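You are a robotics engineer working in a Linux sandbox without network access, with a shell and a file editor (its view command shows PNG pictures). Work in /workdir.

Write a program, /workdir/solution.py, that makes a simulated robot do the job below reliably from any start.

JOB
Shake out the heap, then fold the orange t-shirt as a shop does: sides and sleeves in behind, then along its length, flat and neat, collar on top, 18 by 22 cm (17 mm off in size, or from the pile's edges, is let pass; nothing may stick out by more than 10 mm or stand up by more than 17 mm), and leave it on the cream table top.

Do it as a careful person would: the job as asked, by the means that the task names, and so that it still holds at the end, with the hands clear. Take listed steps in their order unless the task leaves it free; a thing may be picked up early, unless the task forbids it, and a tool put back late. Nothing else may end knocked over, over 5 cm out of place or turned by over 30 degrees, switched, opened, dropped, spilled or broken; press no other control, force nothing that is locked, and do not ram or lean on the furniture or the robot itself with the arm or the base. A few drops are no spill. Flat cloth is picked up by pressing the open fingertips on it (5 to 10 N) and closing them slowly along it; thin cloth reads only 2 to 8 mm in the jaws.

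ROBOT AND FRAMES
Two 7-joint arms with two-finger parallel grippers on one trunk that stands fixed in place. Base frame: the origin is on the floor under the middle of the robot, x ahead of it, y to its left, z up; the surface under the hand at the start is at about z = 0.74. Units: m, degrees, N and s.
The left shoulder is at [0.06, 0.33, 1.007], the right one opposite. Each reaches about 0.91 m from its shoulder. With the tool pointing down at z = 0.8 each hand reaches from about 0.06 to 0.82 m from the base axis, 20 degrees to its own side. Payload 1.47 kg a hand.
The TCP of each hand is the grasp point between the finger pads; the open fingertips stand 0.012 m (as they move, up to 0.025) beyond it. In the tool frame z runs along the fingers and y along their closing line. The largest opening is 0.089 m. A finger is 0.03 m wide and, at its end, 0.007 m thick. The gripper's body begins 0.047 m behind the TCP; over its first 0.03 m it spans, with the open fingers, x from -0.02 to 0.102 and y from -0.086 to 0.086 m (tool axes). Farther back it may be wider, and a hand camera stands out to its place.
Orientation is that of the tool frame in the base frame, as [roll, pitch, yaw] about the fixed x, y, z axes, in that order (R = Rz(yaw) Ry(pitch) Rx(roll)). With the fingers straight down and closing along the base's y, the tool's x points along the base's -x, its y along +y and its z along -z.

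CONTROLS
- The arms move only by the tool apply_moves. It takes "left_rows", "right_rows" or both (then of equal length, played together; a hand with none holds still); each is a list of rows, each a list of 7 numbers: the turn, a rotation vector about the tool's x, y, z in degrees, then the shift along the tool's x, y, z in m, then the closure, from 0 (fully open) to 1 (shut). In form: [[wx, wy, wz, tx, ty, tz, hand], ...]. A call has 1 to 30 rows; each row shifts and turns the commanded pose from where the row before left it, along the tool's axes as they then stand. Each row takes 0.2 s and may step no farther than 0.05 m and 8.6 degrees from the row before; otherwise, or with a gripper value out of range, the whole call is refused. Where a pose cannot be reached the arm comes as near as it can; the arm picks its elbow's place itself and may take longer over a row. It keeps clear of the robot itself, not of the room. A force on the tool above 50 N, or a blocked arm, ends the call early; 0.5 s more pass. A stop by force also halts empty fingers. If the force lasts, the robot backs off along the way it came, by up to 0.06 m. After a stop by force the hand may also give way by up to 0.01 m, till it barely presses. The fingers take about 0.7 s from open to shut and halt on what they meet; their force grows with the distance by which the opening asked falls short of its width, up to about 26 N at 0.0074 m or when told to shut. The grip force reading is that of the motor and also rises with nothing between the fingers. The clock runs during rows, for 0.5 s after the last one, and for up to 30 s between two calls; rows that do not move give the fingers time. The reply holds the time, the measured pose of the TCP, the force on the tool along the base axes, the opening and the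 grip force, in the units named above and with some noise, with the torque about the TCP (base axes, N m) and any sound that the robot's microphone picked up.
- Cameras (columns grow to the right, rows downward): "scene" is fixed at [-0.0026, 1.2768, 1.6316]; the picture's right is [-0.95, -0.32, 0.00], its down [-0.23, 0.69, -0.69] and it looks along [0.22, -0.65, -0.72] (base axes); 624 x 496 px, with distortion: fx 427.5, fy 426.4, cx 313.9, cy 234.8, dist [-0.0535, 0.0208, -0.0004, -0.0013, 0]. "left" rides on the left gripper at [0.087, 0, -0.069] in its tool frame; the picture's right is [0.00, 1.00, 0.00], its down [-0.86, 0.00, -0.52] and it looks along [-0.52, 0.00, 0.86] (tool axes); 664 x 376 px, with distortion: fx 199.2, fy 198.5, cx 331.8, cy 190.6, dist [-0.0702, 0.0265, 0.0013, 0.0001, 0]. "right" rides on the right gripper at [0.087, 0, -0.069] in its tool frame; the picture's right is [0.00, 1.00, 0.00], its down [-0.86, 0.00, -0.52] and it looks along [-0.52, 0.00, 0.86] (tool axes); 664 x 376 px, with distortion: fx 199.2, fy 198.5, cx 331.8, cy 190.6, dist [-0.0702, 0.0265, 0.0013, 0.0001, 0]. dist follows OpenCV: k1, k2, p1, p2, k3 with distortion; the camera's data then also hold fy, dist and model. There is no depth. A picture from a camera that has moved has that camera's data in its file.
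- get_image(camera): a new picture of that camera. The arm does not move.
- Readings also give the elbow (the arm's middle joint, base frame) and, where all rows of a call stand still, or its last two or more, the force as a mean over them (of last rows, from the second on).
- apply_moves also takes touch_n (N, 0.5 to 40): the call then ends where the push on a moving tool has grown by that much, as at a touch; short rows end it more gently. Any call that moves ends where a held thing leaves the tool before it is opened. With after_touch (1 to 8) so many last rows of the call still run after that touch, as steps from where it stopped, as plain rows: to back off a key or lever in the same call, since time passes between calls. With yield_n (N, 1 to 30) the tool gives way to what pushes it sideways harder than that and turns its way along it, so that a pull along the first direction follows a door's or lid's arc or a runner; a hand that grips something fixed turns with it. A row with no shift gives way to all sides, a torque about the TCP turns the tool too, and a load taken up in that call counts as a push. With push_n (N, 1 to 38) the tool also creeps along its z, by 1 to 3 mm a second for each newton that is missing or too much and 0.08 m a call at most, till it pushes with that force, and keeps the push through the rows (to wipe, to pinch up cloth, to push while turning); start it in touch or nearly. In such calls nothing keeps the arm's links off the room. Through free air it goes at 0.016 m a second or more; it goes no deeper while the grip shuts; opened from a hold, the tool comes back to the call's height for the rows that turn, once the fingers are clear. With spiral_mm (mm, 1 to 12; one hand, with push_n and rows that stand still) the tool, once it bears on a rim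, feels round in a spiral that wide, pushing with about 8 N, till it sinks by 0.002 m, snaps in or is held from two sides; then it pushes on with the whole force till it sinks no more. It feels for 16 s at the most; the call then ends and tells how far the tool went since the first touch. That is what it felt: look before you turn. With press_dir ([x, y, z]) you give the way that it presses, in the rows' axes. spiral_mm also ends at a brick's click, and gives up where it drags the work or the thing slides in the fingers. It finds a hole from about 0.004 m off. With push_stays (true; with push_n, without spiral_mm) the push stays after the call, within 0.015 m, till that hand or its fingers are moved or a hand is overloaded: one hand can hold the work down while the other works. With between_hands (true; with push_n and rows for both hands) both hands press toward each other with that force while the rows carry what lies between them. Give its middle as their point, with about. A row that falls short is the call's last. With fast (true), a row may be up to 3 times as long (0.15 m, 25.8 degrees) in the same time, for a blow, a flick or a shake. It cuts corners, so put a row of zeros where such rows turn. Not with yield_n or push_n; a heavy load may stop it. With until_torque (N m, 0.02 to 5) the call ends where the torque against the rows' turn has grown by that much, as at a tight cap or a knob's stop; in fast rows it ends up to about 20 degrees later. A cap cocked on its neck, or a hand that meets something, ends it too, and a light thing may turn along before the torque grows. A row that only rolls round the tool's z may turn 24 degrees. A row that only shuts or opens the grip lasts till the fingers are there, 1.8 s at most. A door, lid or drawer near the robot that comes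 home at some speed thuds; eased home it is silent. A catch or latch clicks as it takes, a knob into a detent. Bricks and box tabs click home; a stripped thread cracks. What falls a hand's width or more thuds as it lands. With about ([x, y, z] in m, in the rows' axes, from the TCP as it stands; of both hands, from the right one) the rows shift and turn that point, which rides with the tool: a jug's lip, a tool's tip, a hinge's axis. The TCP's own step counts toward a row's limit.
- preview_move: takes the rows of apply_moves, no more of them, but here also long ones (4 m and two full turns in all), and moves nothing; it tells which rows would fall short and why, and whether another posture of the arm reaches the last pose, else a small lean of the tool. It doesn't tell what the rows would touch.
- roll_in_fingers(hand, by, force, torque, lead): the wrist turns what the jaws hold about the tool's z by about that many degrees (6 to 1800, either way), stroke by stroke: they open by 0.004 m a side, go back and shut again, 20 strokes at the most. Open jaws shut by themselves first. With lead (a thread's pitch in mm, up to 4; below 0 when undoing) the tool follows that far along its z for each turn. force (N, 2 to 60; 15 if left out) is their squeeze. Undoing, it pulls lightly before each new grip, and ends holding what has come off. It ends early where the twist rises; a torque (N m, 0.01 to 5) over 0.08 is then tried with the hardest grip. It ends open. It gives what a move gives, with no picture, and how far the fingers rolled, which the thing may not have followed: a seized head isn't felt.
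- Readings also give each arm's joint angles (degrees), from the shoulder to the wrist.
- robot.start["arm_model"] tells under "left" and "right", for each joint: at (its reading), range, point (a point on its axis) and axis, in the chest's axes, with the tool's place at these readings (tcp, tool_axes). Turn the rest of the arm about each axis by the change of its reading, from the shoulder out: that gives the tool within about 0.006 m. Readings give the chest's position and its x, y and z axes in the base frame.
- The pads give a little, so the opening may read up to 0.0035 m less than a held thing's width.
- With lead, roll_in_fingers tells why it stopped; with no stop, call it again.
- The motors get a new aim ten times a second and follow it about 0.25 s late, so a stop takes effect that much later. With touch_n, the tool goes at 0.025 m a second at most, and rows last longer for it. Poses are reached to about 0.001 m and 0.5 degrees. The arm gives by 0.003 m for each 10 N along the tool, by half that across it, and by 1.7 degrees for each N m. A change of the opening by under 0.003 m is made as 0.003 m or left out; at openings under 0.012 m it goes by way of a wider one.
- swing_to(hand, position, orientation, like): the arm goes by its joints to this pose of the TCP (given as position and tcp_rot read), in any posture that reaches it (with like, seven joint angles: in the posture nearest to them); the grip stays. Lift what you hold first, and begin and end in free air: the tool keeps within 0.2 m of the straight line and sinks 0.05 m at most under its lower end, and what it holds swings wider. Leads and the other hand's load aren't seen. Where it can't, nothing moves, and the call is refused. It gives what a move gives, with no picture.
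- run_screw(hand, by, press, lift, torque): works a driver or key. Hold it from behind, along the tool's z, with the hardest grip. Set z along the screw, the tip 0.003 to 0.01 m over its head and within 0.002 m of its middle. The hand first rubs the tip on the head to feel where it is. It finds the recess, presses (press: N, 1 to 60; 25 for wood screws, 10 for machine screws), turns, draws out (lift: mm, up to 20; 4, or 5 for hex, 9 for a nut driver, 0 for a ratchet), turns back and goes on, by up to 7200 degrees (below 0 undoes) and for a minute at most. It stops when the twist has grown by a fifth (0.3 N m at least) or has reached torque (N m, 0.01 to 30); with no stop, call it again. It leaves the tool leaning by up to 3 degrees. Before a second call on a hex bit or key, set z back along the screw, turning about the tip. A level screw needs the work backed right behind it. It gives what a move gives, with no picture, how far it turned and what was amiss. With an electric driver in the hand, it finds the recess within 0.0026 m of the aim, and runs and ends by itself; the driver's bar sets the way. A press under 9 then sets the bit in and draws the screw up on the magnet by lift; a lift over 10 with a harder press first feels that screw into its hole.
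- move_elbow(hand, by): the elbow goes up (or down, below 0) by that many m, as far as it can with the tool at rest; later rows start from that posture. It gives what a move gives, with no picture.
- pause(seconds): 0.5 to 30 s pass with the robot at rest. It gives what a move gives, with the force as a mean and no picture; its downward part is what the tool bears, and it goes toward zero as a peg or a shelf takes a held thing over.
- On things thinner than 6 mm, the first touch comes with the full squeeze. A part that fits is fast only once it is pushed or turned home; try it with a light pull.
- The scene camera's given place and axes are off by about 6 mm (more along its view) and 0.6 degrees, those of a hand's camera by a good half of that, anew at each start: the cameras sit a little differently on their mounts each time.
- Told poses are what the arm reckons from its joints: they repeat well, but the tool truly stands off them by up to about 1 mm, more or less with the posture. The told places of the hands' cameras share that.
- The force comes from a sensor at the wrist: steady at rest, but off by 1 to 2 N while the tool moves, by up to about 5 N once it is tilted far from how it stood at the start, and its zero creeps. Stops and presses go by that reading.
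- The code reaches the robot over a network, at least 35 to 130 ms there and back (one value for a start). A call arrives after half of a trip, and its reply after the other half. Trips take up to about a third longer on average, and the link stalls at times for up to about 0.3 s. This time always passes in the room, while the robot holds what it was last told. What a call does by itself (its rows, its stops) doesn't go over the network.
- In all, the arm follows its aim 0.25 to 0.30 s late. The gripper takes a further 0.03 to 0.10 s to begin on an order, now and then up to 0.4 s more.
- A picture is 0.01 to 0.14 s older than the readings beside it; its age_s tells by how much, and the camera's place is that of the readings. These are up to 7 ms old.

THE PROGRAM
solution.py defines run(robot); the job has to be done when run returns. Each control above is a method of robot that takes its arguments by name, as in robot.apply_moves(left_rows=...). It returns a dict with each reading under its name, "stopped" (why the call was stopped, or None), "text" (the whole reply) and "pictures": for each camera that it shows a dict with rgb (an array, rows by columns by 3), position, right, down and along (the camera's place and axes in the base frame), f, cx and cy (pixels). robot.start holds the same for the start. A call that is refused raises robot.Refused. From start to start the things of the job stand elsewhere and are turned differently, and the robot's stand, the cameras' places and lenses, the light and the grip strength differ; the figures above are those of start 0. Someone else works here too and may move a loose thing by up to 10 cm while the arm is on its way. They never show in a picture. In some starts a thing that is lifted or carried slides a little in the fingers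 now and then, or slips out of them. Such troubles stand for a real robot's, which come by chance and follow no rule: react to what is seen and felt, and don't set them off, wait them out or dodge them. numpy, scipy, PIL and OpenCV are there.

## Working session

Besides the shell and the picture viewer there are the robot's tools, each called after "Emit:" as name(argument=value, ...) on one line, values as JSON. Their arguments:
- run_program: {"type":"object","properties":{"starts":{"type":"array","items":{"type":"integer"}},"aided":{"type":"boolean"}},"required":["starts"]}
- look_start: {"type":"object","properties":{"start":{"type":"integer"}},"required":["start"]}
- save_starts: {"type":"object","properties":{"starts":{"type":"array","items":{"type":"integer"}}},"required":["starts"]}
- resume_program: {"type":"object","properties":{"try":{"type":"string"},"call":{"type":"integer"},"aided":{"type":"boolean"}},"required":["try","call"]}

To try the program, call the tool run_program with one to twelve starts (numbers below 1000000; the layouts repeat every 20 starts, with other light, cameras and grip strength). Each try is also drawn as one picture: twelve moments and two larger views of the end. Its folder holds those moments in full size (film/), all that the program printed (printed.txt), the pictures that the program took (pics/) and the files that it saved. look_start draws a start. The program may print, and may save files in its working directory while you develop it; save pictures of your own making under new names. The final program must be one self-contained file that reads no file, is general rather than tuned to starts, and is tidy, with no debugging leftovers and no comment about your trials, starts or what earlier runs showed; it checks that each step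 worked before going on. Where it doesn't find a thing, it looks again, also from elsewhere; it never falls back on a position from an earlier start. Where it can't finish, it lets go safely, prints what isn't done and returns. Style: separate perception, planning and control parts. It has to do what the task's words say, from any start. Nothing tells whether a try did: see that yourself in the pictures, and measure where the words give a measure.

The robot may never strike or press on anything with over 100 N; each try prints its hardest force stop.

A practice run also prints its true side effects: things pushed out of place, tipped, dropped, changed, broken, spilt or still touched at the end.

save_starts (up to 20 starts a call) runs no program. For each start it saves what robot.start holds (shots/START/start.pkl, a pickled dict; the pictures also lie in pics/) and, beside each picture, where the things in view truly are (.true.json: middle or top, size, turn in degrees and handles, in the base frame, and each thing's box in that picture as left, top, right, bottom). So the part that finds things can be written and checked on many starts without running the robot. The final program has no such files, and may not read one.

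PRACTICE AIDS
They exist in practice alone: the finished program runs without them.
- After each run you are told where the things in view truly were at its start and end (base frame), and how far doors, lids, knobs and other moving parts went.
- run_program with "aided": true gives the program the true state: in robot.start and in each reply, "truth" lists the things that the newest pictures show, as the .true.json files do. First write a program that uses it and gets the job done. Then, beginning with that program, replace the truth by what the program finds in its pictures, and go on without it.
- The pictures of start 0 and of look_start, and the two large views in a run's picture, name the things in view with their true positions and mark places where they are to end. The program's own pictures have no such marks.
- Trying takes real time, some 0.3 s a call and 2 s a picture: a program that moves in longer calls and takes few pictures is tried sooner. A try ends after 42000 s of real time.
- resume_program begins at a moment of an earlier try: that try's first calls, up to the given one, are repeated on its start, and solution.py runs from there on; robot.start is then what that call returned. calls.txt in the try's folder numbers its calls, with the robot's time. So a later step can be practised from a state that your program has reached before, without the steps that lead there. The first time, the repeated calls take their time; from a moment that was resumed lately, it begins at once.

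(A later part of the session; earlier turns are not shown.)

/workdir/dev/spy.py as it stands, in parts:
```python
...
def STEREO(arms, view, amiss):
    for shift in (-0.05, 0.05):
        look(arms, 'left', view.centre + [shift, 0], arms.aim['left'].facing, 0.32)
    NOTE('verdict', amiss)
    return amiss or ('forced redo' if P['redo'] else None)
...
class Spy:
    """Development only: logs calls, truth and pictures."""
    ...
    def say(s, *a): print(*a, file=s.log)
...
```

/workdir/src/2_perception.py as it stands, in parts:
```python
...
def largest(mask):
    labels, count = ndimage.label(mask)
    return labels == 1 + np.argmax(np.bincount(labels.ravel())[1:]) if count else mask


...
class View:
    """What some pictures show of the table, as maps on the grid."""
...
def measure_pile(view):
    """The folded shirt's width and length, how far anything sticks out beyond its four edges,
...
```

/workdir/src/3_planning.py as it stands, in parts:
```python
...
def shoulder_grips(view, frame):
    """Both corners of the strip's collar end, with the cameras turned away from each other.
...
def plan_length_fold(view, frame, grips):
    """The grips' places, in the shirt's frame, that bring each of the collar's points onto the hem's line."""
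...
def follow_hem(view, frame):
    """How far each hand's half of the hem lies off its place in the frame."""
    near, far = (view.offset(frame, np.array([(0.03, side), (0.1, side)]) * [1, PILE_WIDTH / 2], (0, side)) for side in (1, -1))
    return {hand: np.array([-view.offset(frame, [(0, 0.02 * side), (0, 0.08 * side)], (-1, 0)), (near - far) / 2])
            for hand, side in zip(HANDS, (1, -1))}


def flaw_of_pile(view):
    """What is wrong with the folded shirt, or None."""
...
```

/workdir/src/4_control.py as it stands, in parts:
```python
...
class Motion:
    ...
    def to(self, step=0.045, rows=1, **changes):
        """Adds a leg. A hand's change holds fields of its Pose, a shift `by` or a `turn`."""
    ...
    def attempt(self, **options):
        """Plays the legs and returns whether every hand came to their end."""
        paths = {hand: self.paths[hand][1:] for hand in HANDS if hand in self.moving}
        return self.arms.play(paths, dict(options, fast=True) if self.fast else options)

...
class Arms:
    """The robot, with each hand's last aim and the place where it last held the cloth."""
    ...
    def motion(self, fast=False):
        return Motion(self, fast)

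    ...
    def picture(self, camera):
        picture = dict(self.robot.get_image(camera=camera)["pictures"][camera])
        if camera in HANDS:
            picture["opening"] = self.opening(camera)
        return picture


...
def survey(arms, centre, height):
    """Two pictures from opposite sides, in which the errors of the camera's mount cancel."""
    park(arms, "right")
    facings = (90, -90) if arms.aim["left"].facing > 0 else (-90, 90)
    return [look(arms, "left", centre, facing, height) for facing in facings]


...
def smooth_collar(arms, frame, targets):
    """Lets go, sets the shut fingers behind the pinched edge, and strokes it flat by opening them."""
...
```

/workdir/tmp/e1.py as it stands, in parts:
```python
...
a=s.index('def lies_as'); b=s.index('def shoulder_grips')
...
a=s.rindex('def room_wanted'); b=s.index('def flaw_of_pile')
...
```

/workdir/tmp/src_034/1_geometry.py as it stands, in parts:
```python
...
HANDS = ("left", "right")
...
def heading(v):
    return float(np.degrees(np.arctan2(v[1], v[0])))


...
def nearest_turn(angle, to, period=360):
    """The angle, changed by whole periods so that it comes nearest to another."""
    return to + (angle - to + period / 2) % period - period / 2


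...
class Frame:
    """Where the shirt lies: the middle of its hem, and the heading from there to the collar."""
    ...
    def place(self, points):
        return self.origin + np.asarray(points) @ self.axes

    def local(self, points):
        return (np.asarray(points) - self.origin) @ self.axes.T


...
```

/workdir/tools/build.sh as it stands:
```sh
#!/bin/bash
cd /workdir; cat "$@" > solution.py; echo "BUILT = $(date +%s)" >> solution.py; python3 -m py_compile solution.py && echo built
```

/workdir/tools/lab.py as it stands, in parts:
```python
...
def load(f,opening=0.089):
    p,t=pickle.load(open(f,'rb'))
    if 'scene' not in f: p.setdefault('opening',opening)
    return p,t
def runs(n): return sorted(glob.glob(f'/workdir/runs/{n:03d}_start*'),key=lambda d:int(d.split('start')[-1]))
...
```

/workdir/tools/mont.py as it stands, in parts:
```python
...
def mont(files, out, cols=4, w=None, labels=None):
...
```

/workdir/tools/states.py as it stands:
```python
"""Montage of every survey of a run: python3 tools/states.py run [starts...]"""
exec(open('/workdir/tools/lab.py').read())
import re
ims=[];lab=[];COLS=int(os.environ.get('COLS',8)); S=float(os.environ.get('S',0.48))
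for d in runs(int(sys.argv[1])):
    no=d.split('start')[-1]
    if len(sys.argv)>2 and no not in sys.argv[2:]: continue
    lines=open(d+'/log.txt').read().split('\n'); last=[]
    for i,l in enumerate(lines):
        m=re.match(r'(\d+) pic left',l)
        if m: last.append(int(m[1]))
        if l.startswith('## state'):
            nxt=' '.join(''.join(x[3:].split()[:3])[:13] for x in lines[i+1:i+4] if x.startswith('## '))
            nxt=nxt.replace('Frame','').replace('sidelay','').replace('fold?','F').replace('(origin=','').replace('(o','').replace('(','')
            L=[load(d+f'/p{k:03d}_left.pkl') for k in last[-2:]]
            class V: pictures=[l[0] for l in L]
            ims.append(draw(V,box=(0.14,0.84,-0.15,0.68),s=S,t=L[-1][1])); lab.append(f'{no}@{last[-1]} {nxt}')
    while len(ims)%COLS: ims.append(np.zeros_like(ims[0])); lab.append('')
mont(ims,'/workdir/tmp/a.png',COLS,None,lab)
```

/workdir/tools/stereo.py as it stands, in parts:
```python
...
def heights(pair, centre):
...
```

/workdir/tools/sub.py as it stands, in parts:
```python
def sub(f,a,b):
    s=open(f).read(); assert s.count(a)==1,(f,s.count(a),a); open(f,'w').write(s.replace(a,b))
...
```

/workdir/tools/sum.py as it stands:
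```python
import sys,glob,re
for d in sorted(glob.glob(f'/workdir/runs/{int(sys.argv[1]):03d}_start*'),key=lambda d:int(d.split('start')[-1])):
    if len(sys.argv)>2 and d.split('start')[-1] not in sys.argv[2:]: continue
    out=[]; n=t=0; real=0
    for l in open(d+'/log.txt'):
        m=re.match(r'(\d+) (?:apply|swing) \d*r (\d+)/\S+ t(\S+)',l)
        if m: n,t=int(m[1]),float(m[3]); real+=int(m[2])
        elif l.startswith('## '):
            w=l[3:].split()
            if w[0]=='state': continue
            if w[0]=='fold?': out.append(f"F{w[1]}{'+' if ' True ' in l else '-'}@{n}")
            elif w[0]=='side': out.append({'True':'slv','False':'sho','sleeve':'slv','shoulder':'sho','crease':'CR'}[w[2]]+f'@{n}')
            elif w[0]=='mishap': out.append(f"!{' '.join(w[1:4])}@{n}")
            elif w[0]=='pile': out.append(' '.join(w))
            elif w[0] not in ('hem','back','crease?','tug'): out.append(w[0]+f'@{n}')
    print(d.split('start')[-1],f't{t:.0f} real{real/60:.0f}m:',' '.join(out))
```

View /workdir/tmp/a.png

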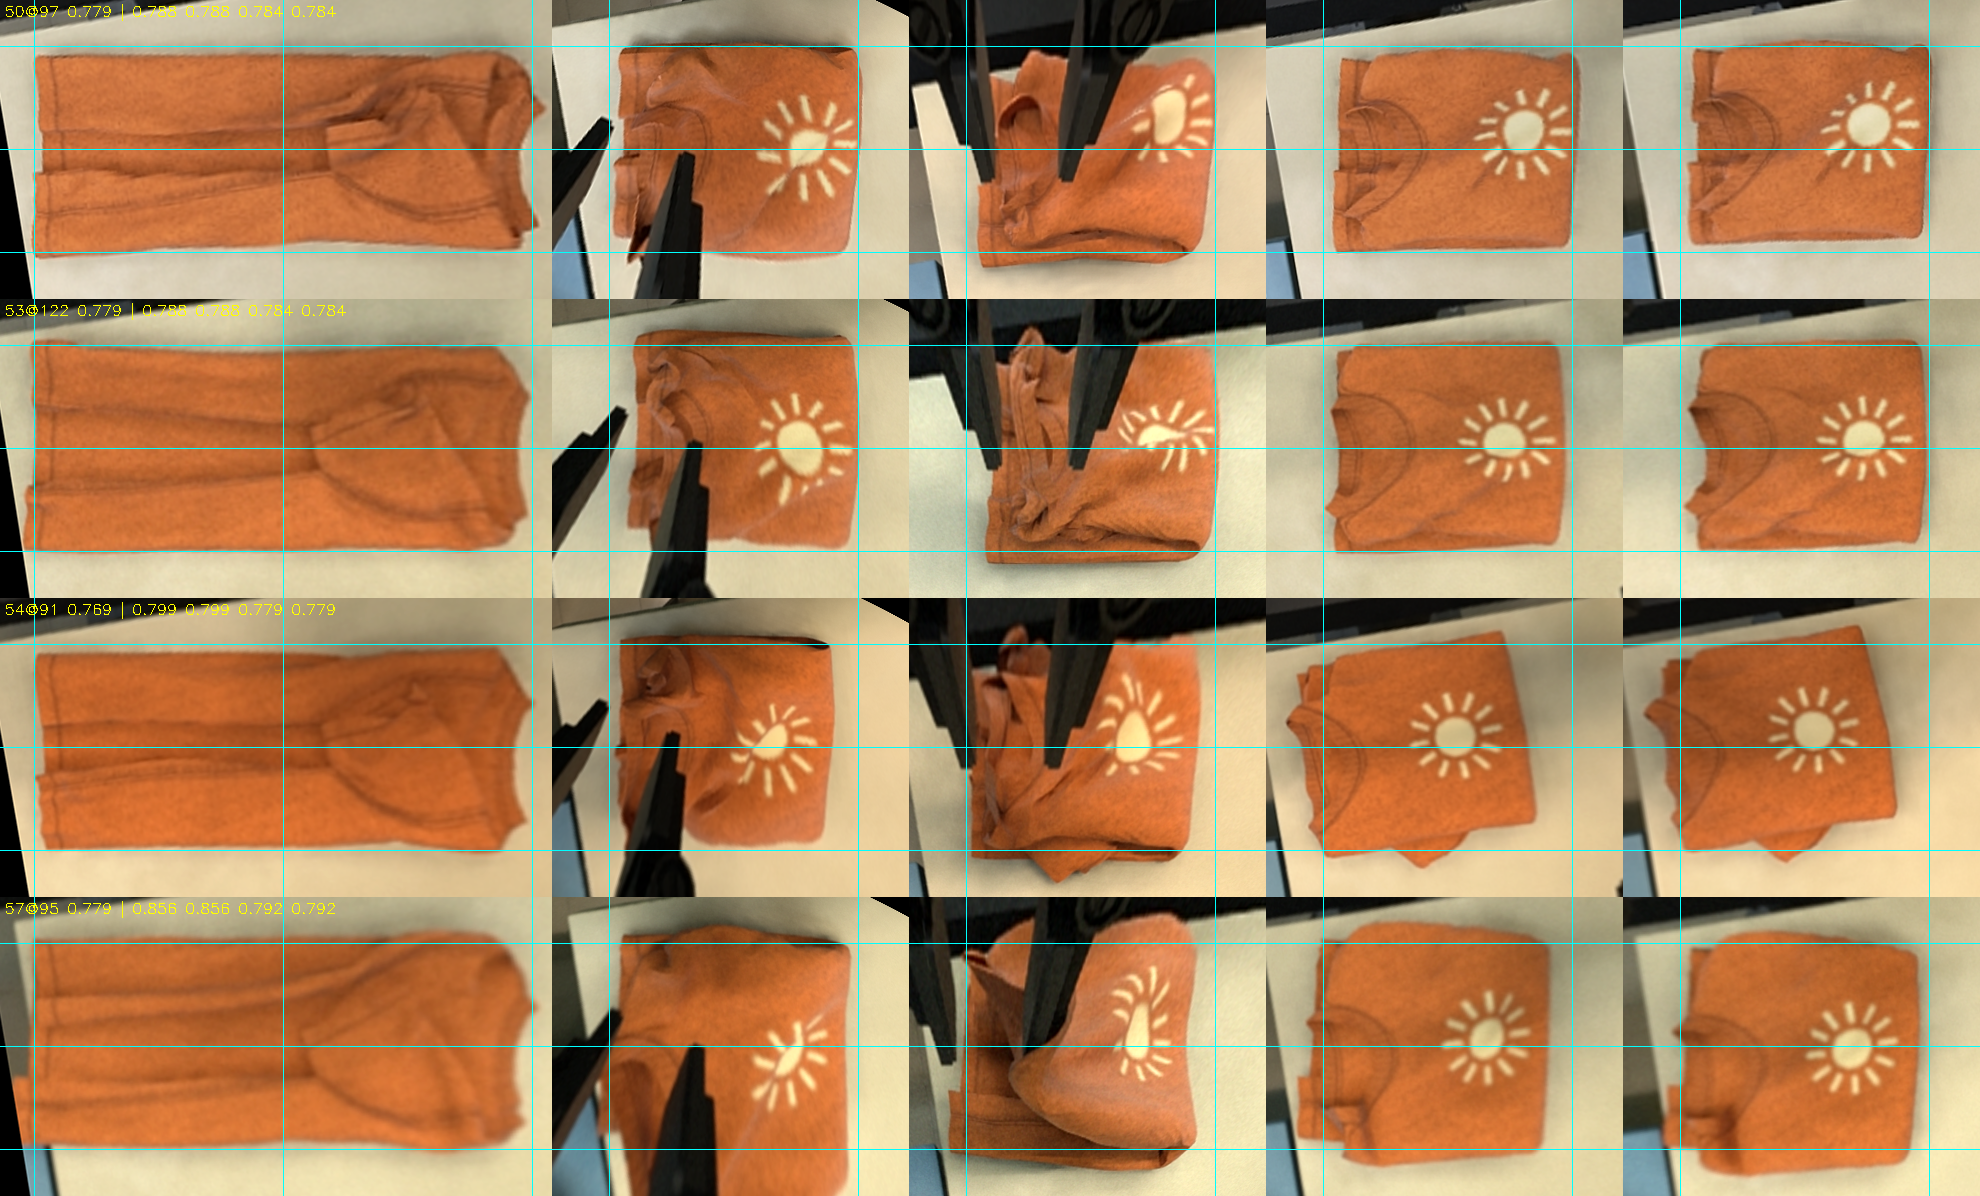

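```bash
cd /workdir && cat > tools/stereo2.py <<'E'
"""Height maps from the two left pictures before each verdict: stereo2.py run starts"""
exec(open('/workdir/tools/stereo.py').read().split("if __name__")[0])
import re
def pairs(d):
    last=[]
    for l in open(d+'/log.txt'):
        m=re.match(r'(\d+) pic left',l)
        if m: last.append(int(m[1]))
        if l.startswith('## verdict'): yield [load(d+f'/p{k:03d}_left.pkl') for k in last[-4:]]
if __name__=='__main__':
  ims=[];lab=[]
  for d in runs(int(sys.argv[1])):
    no=d.split('start')[-1]
    if len(sys.argv)>2 and no not in sys.argv[2:]: continue
    for L in pairs(d):
        t=L[-1][1]; c=View([x[0] for x in L[:2]],0.018).centre
        H,C,rgb=heights([x[0] for x in L[2:]],c)
        r=rgb.astype(float); m=ndimage.binary_erosion(ndimage.binary_fill_holes(largest(r[...,0]-r[...,1]>0.17*(r[...,0]+r[...,1]))),iterations=6)&(C>0.5)
        print(no,t and t['top_z'],'pcts',np.round(np.percentile(H[m],[5,25,50,75,95,99]),3),'cover',round(m.sum()/1e6,4))
        col=cv2.applyColorMap(np.clip(H/0.05*255,0,255).astype(np.uint8),cv2.COLORMAP_JET); col[C<0.5]=0
        ims+= [rgb[...,::-1].copy(),col]; lab+=[f'{no} {t and t["top_z"]}','']
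  mont(ims,'/workdir/tmp/a.png',6,None,lab)
E
python3 tools/stereo2.py 35; grep -v '^[0-9]* pic' runs/035_start42/calls.txt | sed -n '70,82p' | cut -c1-400; cat runs/035_start42/printed.txt | cut -c1-600; tail -3 runs/033_start0/log.txt | cut -c1-200; python3 tools/sum.py 33
```

```text
41 0.78 pcts [0.014 0.023 0.028 0.033 0.04  0.043] cover 0.026
43 0.778 pcts [0.018 0.022 0.027 0.031 0.036 0.05 ] cover 0.0265
45 0.78 pcts [0.017 0.026 0.031 0.035 0.042 0.044] cover 0.0258
47 0.779 pcts [0.019 0.027 0.031 0.035 0.039 0.069] cover 0.0247
50 0.784 pcts [0.02  0.028 0.037 0.043 0.048 0.05 ] cover 0.0258
53 0.784 pcts [0.017 0.022 0.026 0.033 0.039 0.043] cover 0.0281
54 0.779 pcts [0.015 0.019 0.022 0.026 0.031 0.033] cover 0.0279
57 0.792 pcts [0.016 0.026 0.031 0.038 0.046 0.07 ] cover 0.0345
70 131.8 s apply_moves
71 133.5 s swing_to
72 134.4 s apply_moves
73 134.4 s get_image
74 138.4 s apply_moves
75 140.5 s apply_moves
76 140.5 s get_image
77 140.8 s get_image
78 143.0 s apply_moves
79 144.7 s apply_moves
80 148.4 s apply_moves
81 151.4 s apply_moves
82 153.5 s apply_moves
Trying again: stopped in row 6 (left hand): the force on the tool passed its limit at 50 N (the readings are from after the stop); the commanded pose is now the measured one.
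Trying again: stopped in row 6 (left hand): the force on the tool passed its limit at 69 N (the readings are from after the stop); the commanded pose is now the measured one.
30 apply 21r 13/5.7 t61.9 l[0.27,0.052,0.86] F0.4 w83.6 q[63,-16,-9,153,-8,40,-131] e[0.05,0.36,1.3] r[0.411,0.022,0.86] F0.1 w84.0 q[0,20,47,117,-14,52,65] e[0.2,-0.29,1.27] 
31 apply 3r 4/1.4 t63.3 r[0.299,-0.249,1.064] F0.3 w87.0 q[-2,-47,13,138,10,88,-23] e[-0.12,-0.31,1.24] 
32 apply 5r 4/1.6 t64.9 l[0.321,0.011,0.974] F-0.3 w86.6 q[49,-11,2,128,0,64,-40] e[0.06,0.33,1.3] 
0 t65 real3m: 
```

View /workdir/tmp/a.png

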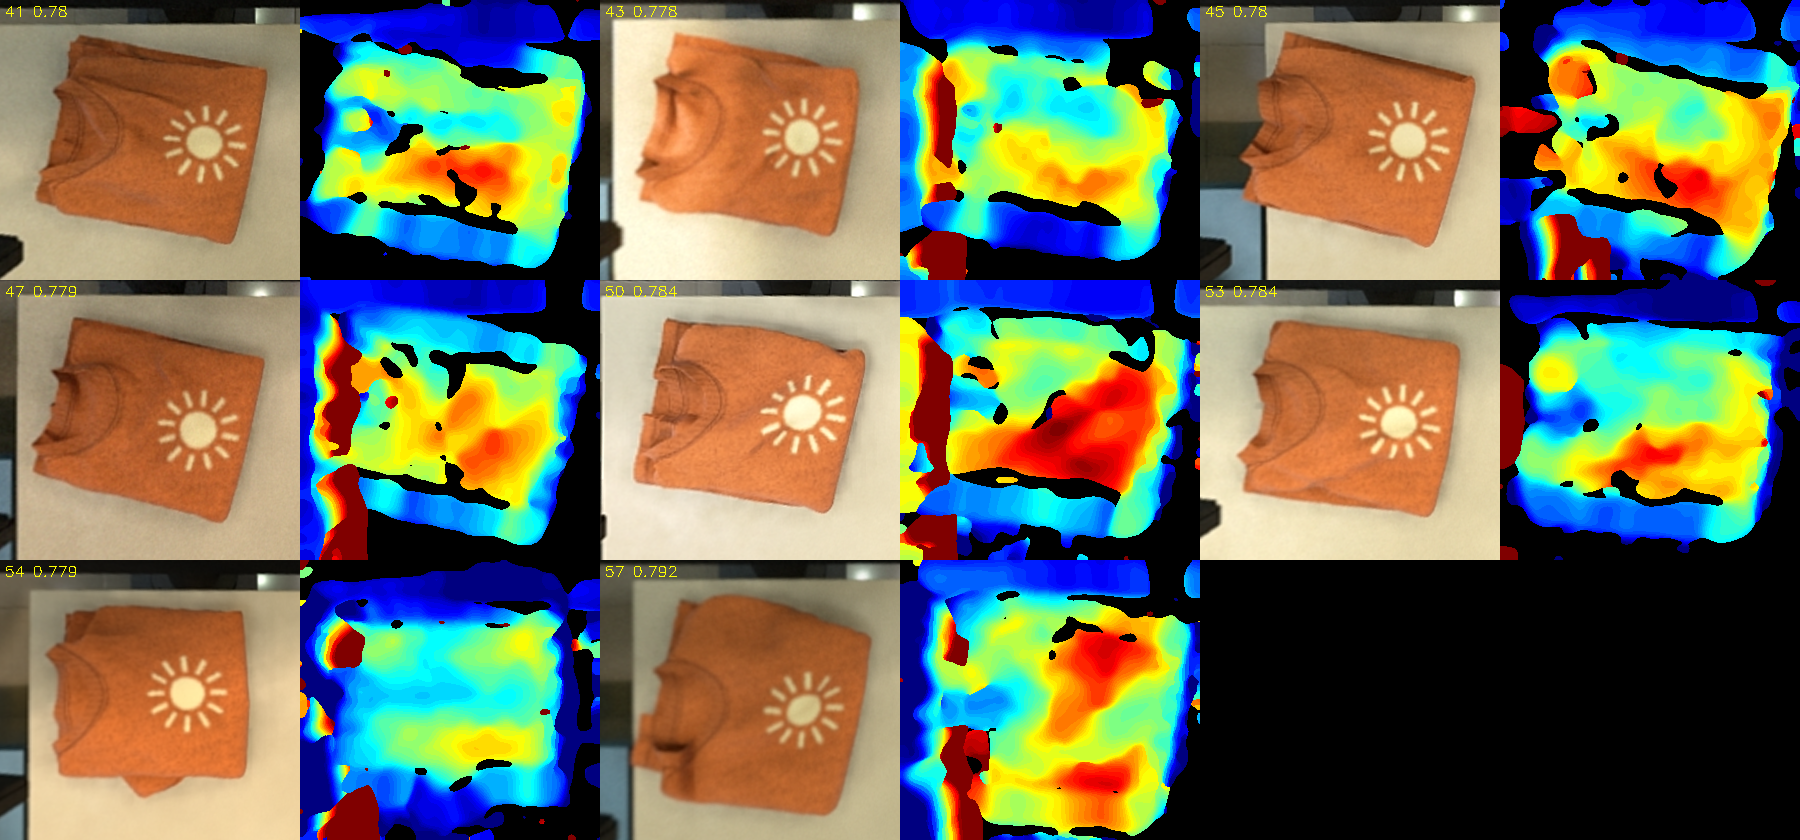

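```bash
cd /workdir && sed -n '/^89 /,/^112 /p' runs/035_start54/log.txt | cut -c1-260; sed -n '88,112p' runs/035_start54/calls.txt; cat dev/replay.py; cat tools/sub.py; ls runs | grep -v start | head; ls runs | cut -c1-3 | uniq -c | awk '$1==1{print $2}' | tr '\n' ' '
```

```text
89 apply 3r 4/1.3 t170.5 r[0.299,-0.249,1.065] F-0.4 w88.4 q[-3,-47,14,138,10,88,-24] e[-0.12,-0.31,1.24] 
90 apply 2r 5/1.8 t172.3 l[0.339,0.111,1.084] F-0.1 w88.8 q[29,-29,3,126,10,78,-60] e[-0.02,0.37,1.29] 
91 pic left [[0.333, -0.122, 0.755], [0.281, -0.113, 0.749], [0.41, 0.213, 0.748], [0.311, 0.216, 0.763]] [0.384, 0.292, 0.742] 0.769 0.5
92 apply 9r 9/3.4 t175.7 l[0.336,0.06,1.084] F0.1 w88.8 q[-6,-18,46,109,5,90,127] e[0.01,0.29,1.3] 
93 pic left [[0.333, -0.122, 0.755], [0.281, -0.113, 0.749], [0.41, 0.213, 0.748], [0.311, 0.216, 0.763]] [0.384, 0.292, 0.742] 0.769 0.5
## state (2,) 0.0713 False the shirt is not folded
## fold? 2 Frame(origin=array([ 0.29948844, -0.12468346]), angle=80.03901723511234) 1.0 True hem7 collar9 fold+8 fold-9 exc11
## back 0.015
94 apply 13r 11/3.9 t179.6 l[0.29,0.28,0.886] F0.3 w49.6 q[40,-50,-29,167,-25,62,-135] e[-0.07,0.48,1.23] 
95 apply 1r 3/0.8 t180.4 l[0.291,0.278,0.944] F0.1 w49.6 q[42,-54,-25,159,-21,74,-135] e[-0.08,0.49,1.22] 
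96 swing 0r 3/1.0 t181.4 l[0.291,0.279,0.944] F-0.2 w49.6 q[33,-52,-18,159,-14,72,-141] e[-0.1,0.45,1.23] 
97 apply 1r 3/0.9 t182.3 l[0.29,0.279,0.886] F0.2 w49.6 q[32,-47,-21,167,-17,60,-142] e[-0.08,0.44,1.24] 
98 apply 5r 5/1.9 t184.2 r[0.441,0.257,0.888] F1.5 w50.0 q[39,56,39,54,-33,75,80] e[0.25,-0.14,1.14] 
99 pic left [[0.333, -0.122, 0.755], [0.281, -0.113, 0.749], [0.41, 0.213, 0.748], [0.311, 0.216, 0.763]] [0.384, 0.292, 0.742] 0.769 0.5
100 pic right [[0.333, -0.122, 0.755], [0.281, -0.113, 0.749], [0.41, 0.213, 0.748], [0.311, 0.216, 0.763]] [0.384, 0.292, 0.742] 0.769 0.5
101 apply 3r 33/2.3 t186.5 l[0.291,0.279,0.768] F1.3 w50.0 q[33,-19,-29,175,-23,24,-141] e[0.03,0.38,1.3] r[0.438,0.259,0.767] F4.1 w48.4 q[42,68,35,51,-36,70,81] e[0.25,-0.12,1.08] 
102 apply 8r 119/2.2 t188.7 l[0.298,0.255,0.768] F7.9 w4.4 q[38,-17,-26,173,-19,23,-138] e[0.04,0.37,1.3] r[0.435,0.236,0.769] F6.3 w5.2 q[37,62,35,64,-36,65,83] e[0.26,-0.14,1.11] 
103 apply 10r 175/3.5 t192.2 l[0.26,0.059,0.914] F-0.2 w4.4 q[62,-24,-8,150,-6,52,-140] e[0.03,0.4,1.3] r[0.401,0.029,0.914] F-0.4 w5.2 q[-3,15,52,114,-11,59,64] e[0.17,-0.29,1.28] 
104 pic left [[0.332, -0.114, 0.755], [0.28, -0.105, 0.749], [0.365, 0.045, 0.849], [0.404, -0.026, 0.805]] [0.352, 0.055, 0.894] 0.917 0.27
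105 pic right [[0.332, -0.114, 0.755], [0.28, -0.105, 0.749], [0.365, 0.045, 0.849], [0.404, -0.026, 0.805]] [0.352, 0.055, 0.894] 0.917 0.27
## hem left [-0.011  0.001]
## hem right [-0.0088  0.001 ]
106 apply 6r 224/2.4 t194.6 l[0.24,-0.044,0.782] F0.7 w4.4 q[68,9,-3,142,-6,26,-141] e[0.1,0.24,1.29] r[0.383,-0.073,0.782] F0.6 w5.2 q[-11,16,48,138,-16,35,58] e[0.18,-0.31,1.28] 
107 apply 7r 185/2.8 t197.4 l[0.24,-0.052,0.864] F-0.2 w30.4 q[67,-2,-1,138,-5,42,-142] e[0.08,0.29,1.3] r[0.381,-0.083,0.865] F-0.2 w30.0 q[-18,-3,54,136,7,48,41] e[0.09,-0.29,1.3] 
108 pic left [[0.329, -0.106, 0.755], [0.282, -0.095, 0.751], [0.345, -0.035, 0.765], [0.416, -0.04, 0.741]] [0.315, -0.087, 0.787] 0.799 0.25
109 pic right [[0.329, -0.106, 0.755], [0.282, -0.095, 0.751], [0.345, -0.035, 0.765], [0.416, -0.04, 0.741]] [0.315, -0.087, 0.787] 0.799 0.25
110 apply 16r 126/4.2 t201.6 l[0.239,-0.053,0.861] F-0.3 w84.4 q[64,-1,2,138,-5,41,-120] e[0.08,0.29,1.3] r[0.38,-0.084,0.86] F-0.1 w83.6 q[-23,-3,59,137,7,47,41] e[0.09,-0.29,1.3] 
111 apply 3r 13/1.4 t203.0 r[0.3,-0.249,1.064] F-0.3 w86.8 q[-3,-47,13,138,10,88,-24] e[-0.12,-0.31,1.25] 
112 apply 5r 6/1.6 t204.6 l[0.321,0.023,0.974] F-0.1 w88.4 q[52,-18,-5,136,7,55,-46] e[0.04,0.37,1.3] 
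88 169.2 s apply_moves
89 170.5 s apply_moves
90 172.3 s apply_moves
91 172.4 s get_image
92 175.7 s apply_moves
93 175.8 s get_image
94 179.6 s apply_moves
95 180.4 s apply_moves
96 181.4 s swing_to
97 182.3 s apply_moves
98 184.2 s apply_moves
99 184.3 s get_image
100 184.7 s get_image
101 186.5 s apply_moves
102 188.7 s apply_moves
103 192.2 s apply_moves
104 192.3 s get_image
105 192.4 s get_image
106 194.6 s apply_moves
107 197.4 s apply_moves
108 197.5 s get_image
109 197.6 s get_image
110 201.6 s apply_moves
111 203.0 s apply_moves
112 204.6 s apply_moves


import glob
class Replay:
    def __init__(s, robot): s.robot, s.start, s.Refused, s.n = robot, robot.start, robot.Refused, 0
    def get_image(s, camera):
        s.n += 1
        f = f'/workdir/runs/025_start{start_number()}/p{s.n:03d}_{camera}.pkl'
        if not os.path.exists(f): raise TimeoutError
        return dict(pictures={camera: pickle.load(open(f, 'rb'))[0]})
    def apply_moves(s, **kw):
        s.n += 1
        for k in ('left_rows', 'right_rows'):
            if k in kw: kw[k] = [r[:6]+[min(r[6], 0.44)] for r in kw[k]]
        kw.pop('touch_n', None); kw.pop('push_n', None)
        r = s.robot.apply_moves(**kw)
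        open('texts.txt', 'a').write(f"--- {s.n}\n{r['text']}\n")
        if r['clock'] > 175: raise TimeoutError
        return r
Arms.holds = lambda s, hand: s.aim[hand].width < 0.001 and 'mishap' not in LAST
View.agrees_with = lambda *a: True
LAST = []
_note = NOTE
def NOTE(*a):
    LAST[:] = a[:1]; _note(*a)
job_run = run
def run(robot):
    spy = Spy(Replay(robot), 25*60)
    try: job_run(spy)
    except TimeoutError: spy.say('timeout')
def sub(f,a,b):
    s=open(f).read(); assert s.count(a)==1,(f,s.count(a),a); open(f,'w').write(s.replace(a,b))
P1,P2,P3,P4,P5=['/workdir/src/'+f for f in ('1_geometry.py','2_perception.py','3_planning.py','4_control.py','5_job.py')]
002 003 005 007 008 009 010 011 012 013 014 015 016 017 018 019 020 021 022 023 024 027 030 031 033 
```

```bash
cd /workdir && COLS=8 S=0.5 python3 tools/states.py 35 43 45 47 50 54 57 41 53; nproc
```

```text
2
```

View /workdir/tmp/a.png

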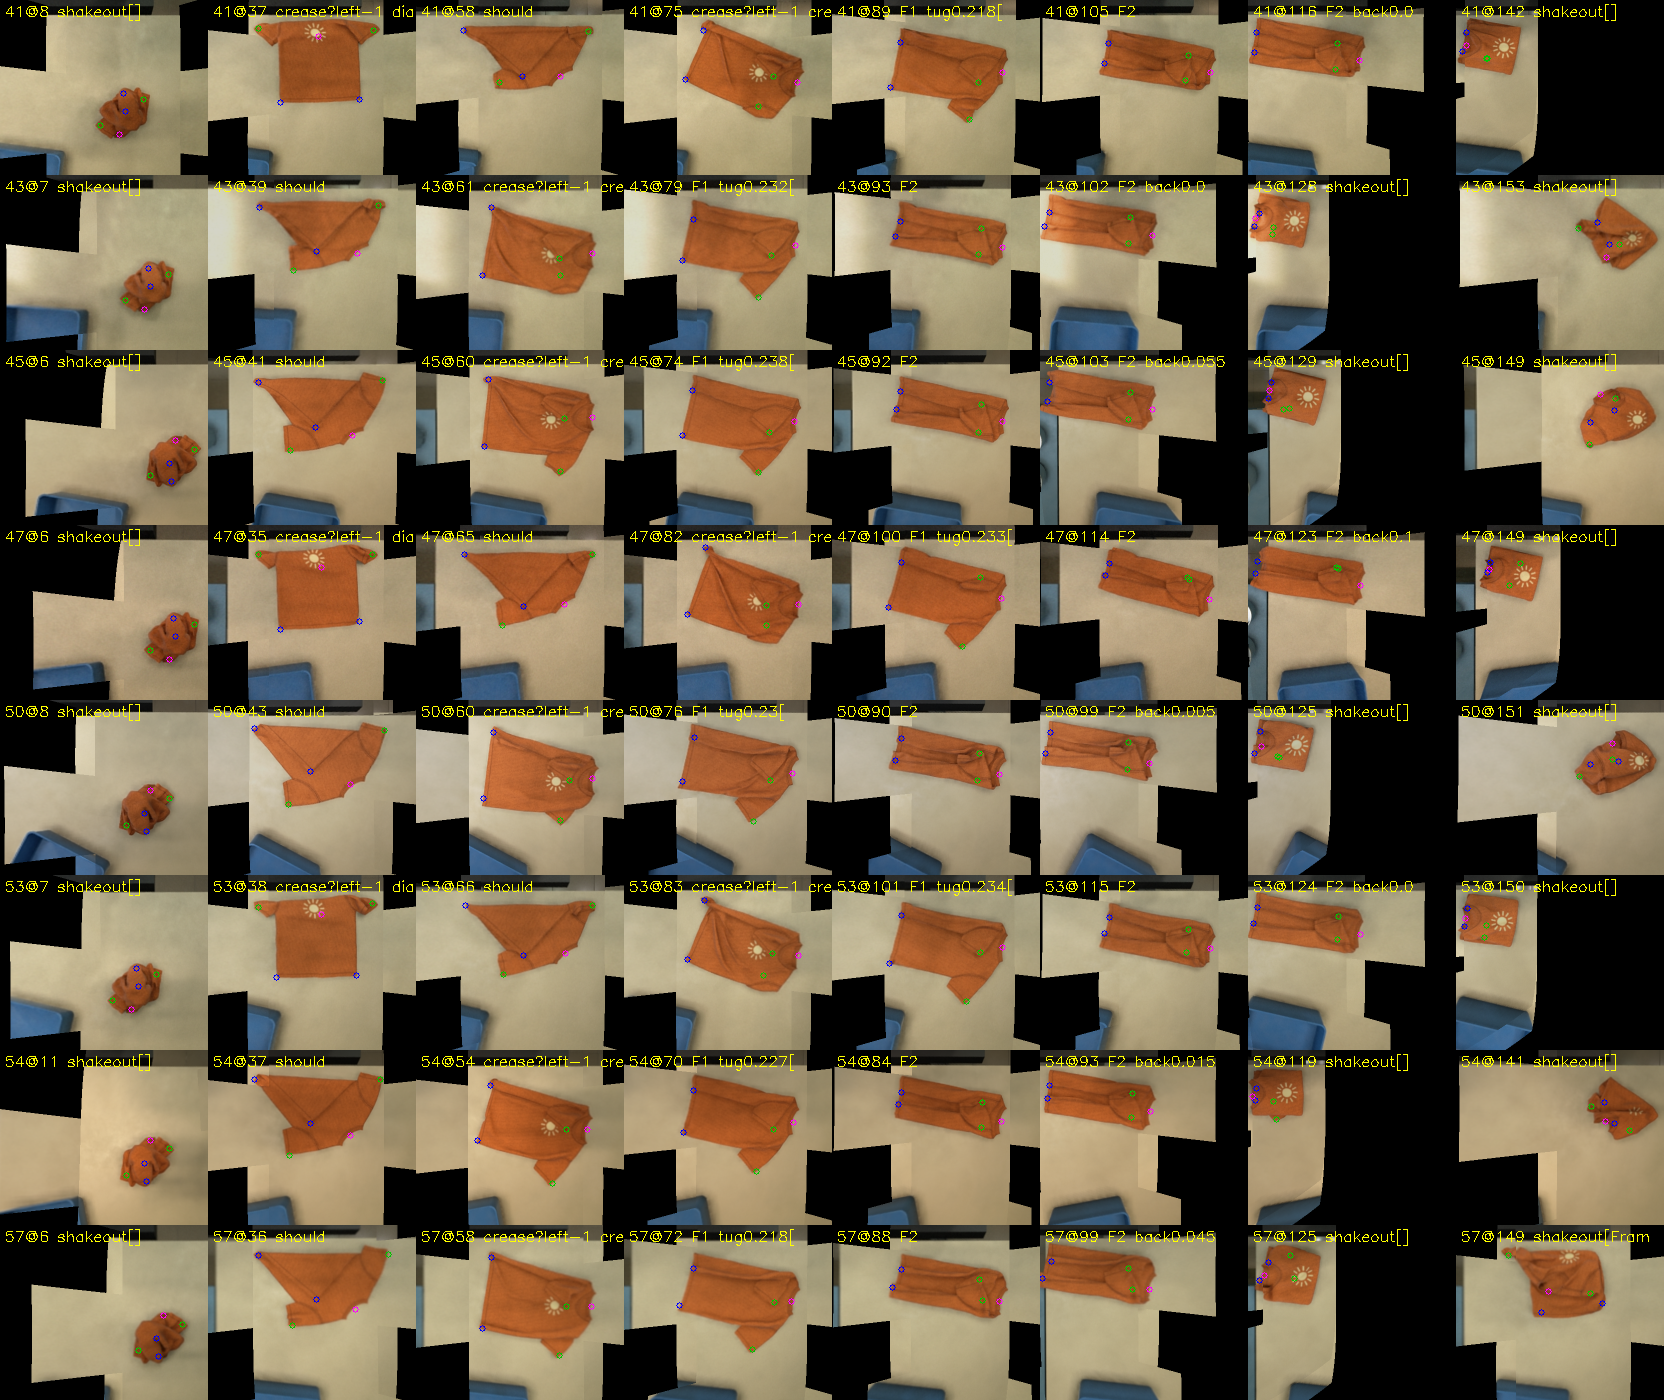

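```bash
cd /workdir && cp -r src tmp/src_035 && cat > dev/exp12.py <<'E'


def run(robot):
    spy = Spy(robot, 40*60); arms = Arms(spy)
    d = '/workdir/runs/035_start54/'
    view = View([pickle.load(open(d+f'p{k:03d}_left.pkl', 'rb'))[0] for k in (91, 93)], 0.005)
    frame = Frame(np.array([0.29948844, -0.12468346]), 80.039)
    grips = shoulder_grips(view, frame)
    targets, back = plan_length_fold(view, frame, grips), 0.015
    starts = {hand: frame.local(grip.point) for hand, grip in grips.items()}
    twists = {hand: nearest_turn(heading(-grip.inward) - frame.angle, 0) for hand, grip in grips.items()}
    frame = Frame(frame.place([back, 0]), frame.angle)
    for hand in HANDS:
        arms.aim[hand] = replace(arms.aim[hand], facing=nearest_turn(arms.aim[hand].facing, grips[hand].facing))
        targets[hand] += [-0.006, 0]
    def waypoint(share, zl, zr=None, yl=0, yr=0):
        strain = back * max(1 - 2 * share, 0)
        return {hand: dict(xy=frame.place(starts[hand] + share * (targets[hand] - starts[hand]) + [0, y]), z=z,
                           facing=grips[hand].facing + twists[hand] * (8 * strain - 2 * share),
                           lean=np.array([250 * strain, apart * share]) @ frame.axes)
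                for hand, apart, z, y in zip(HANDS, (-4, 4), (zl, zr or zl), (yl, yr))}
    def report(tag):
        t = spy.truth
        s = '%s ' % (tag,) + ' '.join('(%4.0f %4.0f %3.0f)' % (*(1000*frame.local(q[:2])), 1000*(q[2]-.74)) for q in t['own_corners']+[t['neck']]) + ' top %s' % t['top_z']
        print(s); spy.say('##', s)
    for leg in ARC:
        m = arms.motion()
        for w in leg: m.to(**waypoint(*w))
        m.attempt(); arms.picture('scene'); report(leg[-1])
    smooth_collar(arms, frame, targets)
    v = View(survey(arms, frame.place([0.11, 0]), 0.32), 0.018)
    STEREO(arms, v, flaw_of_pile(v)); report('end'); print(np.round(measure_pile(v), 3))
E
cat > tmp/arc.py <<'E'
ARC = [[(0, 0.02), (0.03, 0.04), (0.15, 0.055), (0.3, 0.06)], [(0.5, 0.06)], [(0.7, 0.06)], [(0.85, 0.055)], [(0.97, 0.045), (1, 0.018)]]
E
tools/build.sh src/[1-5]_*.py dev/spy.py dev/exp12.py tmp/arc.py
```

```text
built
```

Emit:
resume_program(try="035_start54", call=102, aided=true)

```text
start 54: the program ran to its end; ended at 215 s after 25 calls; force stops 0; side effects: none; picture: runs/036_start54/film.png
truly, at the start (base frame, m): cream table top top [0.597, 0.428, 0.74], turned 90.0 degrees; orange t-shirt middle [0.584, 0.429, 0.772], its own corners (two of the hem, then the upper outer ends) [[0.663, 0.434, 0.741], [0.591, 0.425, 0.741], [0.534, 0.527, 0.741], [0.639, 0.352, 0.741]], the middle of its top edge [0.5, 0.451, 0.745], 20% lying open; shallow tiffin tin middle [0.487, -0.272, 0.763], turned 90.0 degrees
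truly, at the end (base frame, m): cream table top top [0.597, 0.428, 0.74], turned 90.0 degrees; orange t-shirt middle [0.317, -0.024, 0.753], its own corners (two of the hem, then the upper outer ends) [[0.322, -0.146, 0.755], [0.267, -0.137, 0.749], [0.362, -0.057, 0.761], [0.278, -0.025, 0.75]], the middle of its top edge [0.314, -0.111, 0.762], 27% lying open; shallow tiffin tin middle [0.487, -0.272, 0.763], turned 90.0 degrees; shallow tiffin tin middle [0.487, -0.412, 0.763], turned 90.0 degrees; shallow tiffin tin middle [0.632, -0.272, 0.763], turned 90.0 degrees
(0.3, 0.06) (  -1  -31  15) (  -1   22   9) ( 279  -48  37) ( 257   45  18) ( 295  -20  62) top 0.822
(0.5, 0.06) (  -4  -30  15) (  -5   23   9) ( 222  -49  42) ( 229   41  17) ( 231  -19  64) top 0.828
(0.7, 0.06) (  -7  -30  15) (  -8   23   9) ( 154  -50  39) ( 165   40  16) ( 165  -20  65) top 0.829
(0.85, 0.055) ( -13  -27  15) ( -12   25   9) ( 107  -49  35) ( 122   41  15) ( 116  -19  61) top 0.825
(1, 0.018) ( -28  -23  16) ( -24   30  11) (  67  -48  12) (  87   39   9) (  64  -18  30) top 0.791
end ( -32  -26  15) ( -33   30   9) (  62  -50  21) (  79   38  10) (   1  -12  22) top 0.775
[0.175 0.213 0.002 0.024]
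```

```bash
cd /workdir && cat > tools/ex.py <<'E'
"""Pile and height map of experiment runs: ex.py run..."""
exec(open('/workdir/tools/stereo2.py').read().split("if __name__=='__main__':\n  ims=[];lab=[]\n  for d in runs(int(sys.argv[1])):\n    no=d.split('start')[-1]\n    if len")[0])
ims=[];lab=[]
for r in sys.argv[1:]:
  for d in runs(int(r)):
    for L in pairs(d):
        t=L[-1][1]; c=View([x[0] for x in L[:2]],0.018).centre
        H,C,rgb=heights([x[0] for x in L[2:]],c)
        q=rgb.astype(float); m=ndimage.binary_erosion(ndimage.binary_fill_holes(largest(q[...,0]-q[...,1]>0.17*(q[...,0]+q[...,1]))),iterations=6)&(C>0.5)
        print(r,t and t['top_z'],'pcts',np.round(np.percentile(H[m],[5,25,50,75,95,99]),3))
        col=cv2.applyColorMap(np.clip(H/0.05*255,0,255).astype(np.uint8),cv2.COLORMAP_JET); col[C<0.5]=0
        ims+= [rgb[...,::-1].copy(),col]; lab+=[f'{r} {t and t["top_z"]}','']
mont(ims,'/workdir/tmp/a.png',6,None,lab)
E
python3 tools/ex.py 36; cut -c1-120 runs/036_start54/log.txt; ls runs | tail -3
```

```text
36 0.775 pcts [0.01  0.016 0.019 0.022 0.028 0.07 ]
1 apply 5r 95/2.7 t191.4 l[0.281,0.177,0.822] F0.0 w4.4 q[49,-26,-16,168,-14,38,-134] e[0.02,0.4,1.29] r[0.422,0.15,0.82
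2 pic scene [[0.332, -0.116, 0.755], [0.28, -0.107, 0.749], [0.398, 0.157, 0.777], [0.302, 0.151, 0.758]] [0.373, 0.177,
## (0.3, 0.06) (  -1  -31  15) (  -1   22   9) ( 279  -48  37) ( 257   45  18) ( 295  -20  62) top 0.822
3 apply 2r 55/1.5 t192.9 l[0.271,0.116,0.824] F-0.1 w4.4 q[58,-19,-14,163,-10,35,-137] e[0.04,0.38,1.3] r[0.41,0.088,0.8
4 pic scene [[0.331, -0.119, 0.755], [0.279, -0.111, 0.749], [0.389, 0.1, 0.782], [0.301, 0.123, 0.757]] [0.361, 0.114, 
## (0.5, 0.06) (  -4  -30  15) (  -5   23   9) ( 222  -49  42) ( 229   41  17) ( 231  -19  64) top 0.828
5 apply 2r 43/1.2 t194.1 l[0.26,0.054,0.824] F0.0 w4.4 q[64,-11,-10,156,-7,33,-138] e[0.07,0.34,1.3] r[0.4,0.024,0.824] 
6 pic scene [[0.33, -0.122, 0.755], [0.278, -0.114, 0.749], [0.378, 0.033, 0.779], [0.291, 0.06, 0.756]] [0.35, 0.049, 0
## (0.7, 0.06) (  -7  -30  15) (  -8   23   9) ( 154  -50  39) ( 165   40  16) ( 165  -20  65) top 0.829
7 apply 2r 37/1.3 t195.4 l[0.251,0.007,0.819] F-0.4 w4.4 q[67,-4,-7,150,-6,32,-140] e[0.08,0.3,1.3] r[0.392,-0.023,0.819
8 pic scene [[0.326, -0.127, 0.755], [0.275, -0.117, 0.749], [0.369, -0.013, 0.775], [0.283, 0.017, 0.755]] [0.341, 0.00
## (0.85, 0.055) ( -13  -27  15) ( -12   25   9) ( 107  -49  35) ( 122   41  15) ( 116  -19  61) top 0.825
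9 apply 2r 37/1.4 t196.8 l[0.243,-0.038,0.783] F0.3 w4.4 q[69,8,-4,143,-6,26,-142] e[0.1,0.25,1.29] r[0.384,-0.071,0.783
10 pic scene [[0.32, -0.141, 0.756], [0.268, -0.128, 0.751], [0.361, -0.052, 0.752], [0.279, -0.018, 0.749]] [0.331, -0.
## (1, 0.018) ( -28  -23  16) ( -24   30  11) (  67  -48  12) (  87   39   9) (  64  -18  30) top 0.791
11 apply 7r 65/2.9 t199.7 l[0.242,-0.047,0.865] F-0.1 w30.4 q[68,-2,-2,139,-5,42,-143] e[0.08,0.29,1.3] r[0.382,-0.079,0
12 pic left [[0.319, -0.141, 0.755], [0.268, -0.128, 0.752], [0.363, -0.052, 0.76], [0.279, -0.017, 0.749]] [0.313, -0.1
13 pic right [[0.319, -0.141, 0.755], [0.268, -0.128, 0.752], [0.363, -0.052, 0.76], [0.279, -0.017, 0.749]] [0.313, -0.
14 apply 16r 66/4.4 t204.1 l[0.241,-0.048,0.86] F-0.2 w84.4 q[65,-2,1,139,-5,41,-120] e[0.08,0.29,1.3] r[0.382,-0.081,0.
15 apply 3r 5/1.6 t205.7 r[0.299,-0.249,1.064] F0.0 w86.8 q[-9,-48,17,138,13,89,-27] e[-0.12,-0.29,1.24] 
16 swing 0r 4/1.3 t207.0 r[0.3,-0.25,1.064] F-0.2 w86.4 q[18,-45,0,138,0,87,-12] e[-0.1,-0.38,1.25] 
17 apply 1r 2/0.9 t207.9 r[0.3,-0.249,1.064] F0.0 w86.4 q[18,-45,0,138,0,87,-12] e[-0.1,-0.38,1.25] 
18 apply 5r 6/1.6 t209.5 l[0.321,0.023,0.973] F-0.3 w87.2 q[54,-18,-7,137,6,54,-46] e[0.04,0.37,1.3] 
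19 pic left [[0.322, -0.146, 0.755], [0.267, -0.137, 0.749], [0.362, -0.057, 0.761], [0.278, -0.025, 0.75]] [0.314, -0.1
20 apply 9r 7/2.6 t212.1 l[0.322,-0.026,0.975] F-0.1 w87.2 q[40,1,16,113,-6,74,149] e[0.09,0.28,1.3] 
21 pic left [[0.322, -0.146, 0.755], [0.267, -0.137, 0.749], [0.362, -0.057, 0.761], [0.278, -0.025, 0.75]] [0.314, -0.1
## pile 0.175 0.213 0.002 0.024
22 apply 1r 3/1.2 t213.3 l[0.263,-0.059,0.974] F-0.2 w87.2 q[44,1,21,113,-5,75,157] e[0.09,0.28,1.3] 
23 pic left [[0.322, -0.146, 0.755], [0.267, -0.137, 0.749], [0.362, -0.057, 0.761], [0.278, -0.025, 0.75]] [0.314, -0.1
24 apply 1r 5/1.8 t215.1 l[0.361,-0.061,0.975] F-0.2 w87.2 q[40,11,17,101,-9,76,149] e[0.13,0.25,1.28] 
25 pic left [[0.322, -0.146, 0.755], [0.267, -0.137, 0.749], [0.362, -0.057, 0.761], [0.278, -0.025, 0.75]] [0.314, -0.1
## verdict the collar lies 24 mm short of the pile's edge
## end ( -32  -26  15) ( -33   30   9) (  62  -50  21) (  79   38  10) (   1  -12  22) top 0.775
035_start55
035_start57
036_start54
```

View /workdir/tmp/a.png

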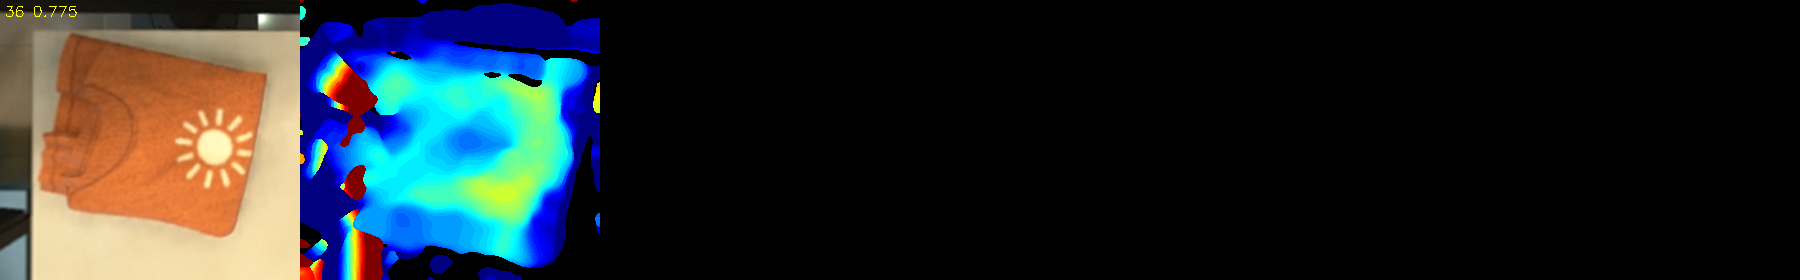

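```bash
cd /workdir && python3 - <<'E'
exec(open('tools/sub.py').read())
sub('dev/exp12.py',"m.attempt(); arms.picture('scene'); report(leg[-1])","""m.attempt()
        hem = follow_hem(View([arms.picture(hand) for hand in HANDS], 0.006), frame); report(leg[-1])
        print('   hem', np.round(hem['left'], 4), np.round(hem['right'], 4))
        if leg is ARC[-2]:
            for hand in HANDS: targets[hand] = base[hand] + hem[hand] + [LEAD, 0]""")
sub('dev/exp12.py',"    def waypoint(","    base = {hand: targets[hand] + [0.006, 0] for hand in HANDS}\n    def waypoint(")
E
cat > tmp/arc.py <<'E'
LEAD = -0.006
ARC = [[(0, 0.02), (0.03, 0.04), (0.15, 0.06), (0.3, 0.07), (0.5, 0.08)], [(0.7, 0.095)], [(0.88, 0.095)], [(0.97, 0.06), (1, 0.018)]]
E
tools/build.sh src/[1-5]_*.py dev/spy.py dev/exp12.py tmp/arc.py
```

```text
built
```

Emit:
resume_program(try="035_start54", call=102, aided=true)

```text
start 54: the program ran to its end; ended at 216 s after 27 calls; force stops 0; side effects: none; picture: runs/037_start54/film.png
truly, at the start (base frame, m): cream table top top [0.597, 0.428, 0.74], turned 90.0 degrees; orange t-shirt middle [0.584, 0.429, 0.772], its own corners (two of the hem, then the upper outer ends) [[0.663, 0.434, 0.741], [0.591, 0.425, 0.741], [0.534, 0.527, 0.741], [0.639, 0.352, 0.741]], the middle of its top edge [0.5, 0.451, 0.745], 20% lying open; shallow tiffin tin middle [0.487, -0.272, 0.763], turned 90.0 degrees
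truly, at the end (base frame, m): cream table top top [0.597, 0.428, 0.74], turned 90.0 degrees; orange t-shirt middle [0.314, -0.032, 0.753], its own corners (two of the hem, then the upper outer ends) [[0.331, -0.132, 0.754], [0.282, -0.127, 0.748], [0.355, -0.077, 0.761], [0.262, -0.059, 0.751]], the middle of its top edge [0.316, -0.128, 0.753], 25% lying open; shallow tiffin tin middle [0.487, -0.272, 0.763], turned 90.0 degrees; shallow tiffin tin middle [0.487, -0.412, 0.763], turned 90.0 degrees; shallow tiffin tin middle [0.632, -0.272, 0.763], turned 90.0 degrees
(0.5, 0.08) (   0  -30  15) (  -1   22   9) ( 215  -49  57) ( 193   45  34) ( 231  -20  82) top 0.844
   hem [-0.0135  0.0021] [-0.017   0.0021]
(0.7, 0.095) (  -1  -31  15) (  -1   22   9) ( 150  -48  73) ( 119   36  44) ( 167  -20  99) top 0.863
   hem [-0.0143  0.0015] [-0.012   0.0015]
(0.88, 0.095) (  -2  -31  15) (  -2   22   9) (  91  -47  72) (  72   40  44) ( 108  -20 100) top 0.863
   hem [-0.0123  0.0017] [-0.0113  0.0017]
(1, 0.018) (  -6  -26  16) (  -4   26  15) (  53  -43  10) (  60   51   7) (  53  -16  33) top 0.79
   hem [-0.      0.0006] [-0.018   0.0006]
end ( -17  -32  14) ( -20   17   8) (  42  -46  21) (  43   48  11) ( -15  -17  13) top 0.777
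[ 0.173  0.204  0.004 -0.002]
```

```bash
cd /workdir && python3 tools/ex.py 36 37
```

```text
36 0.775 pcts [0.01  0.016 0.019 0.022 0.028 0.07 ]
37 0.777 pcts [0.014 0.019 0.022 0.025 0.03  0.033]
```

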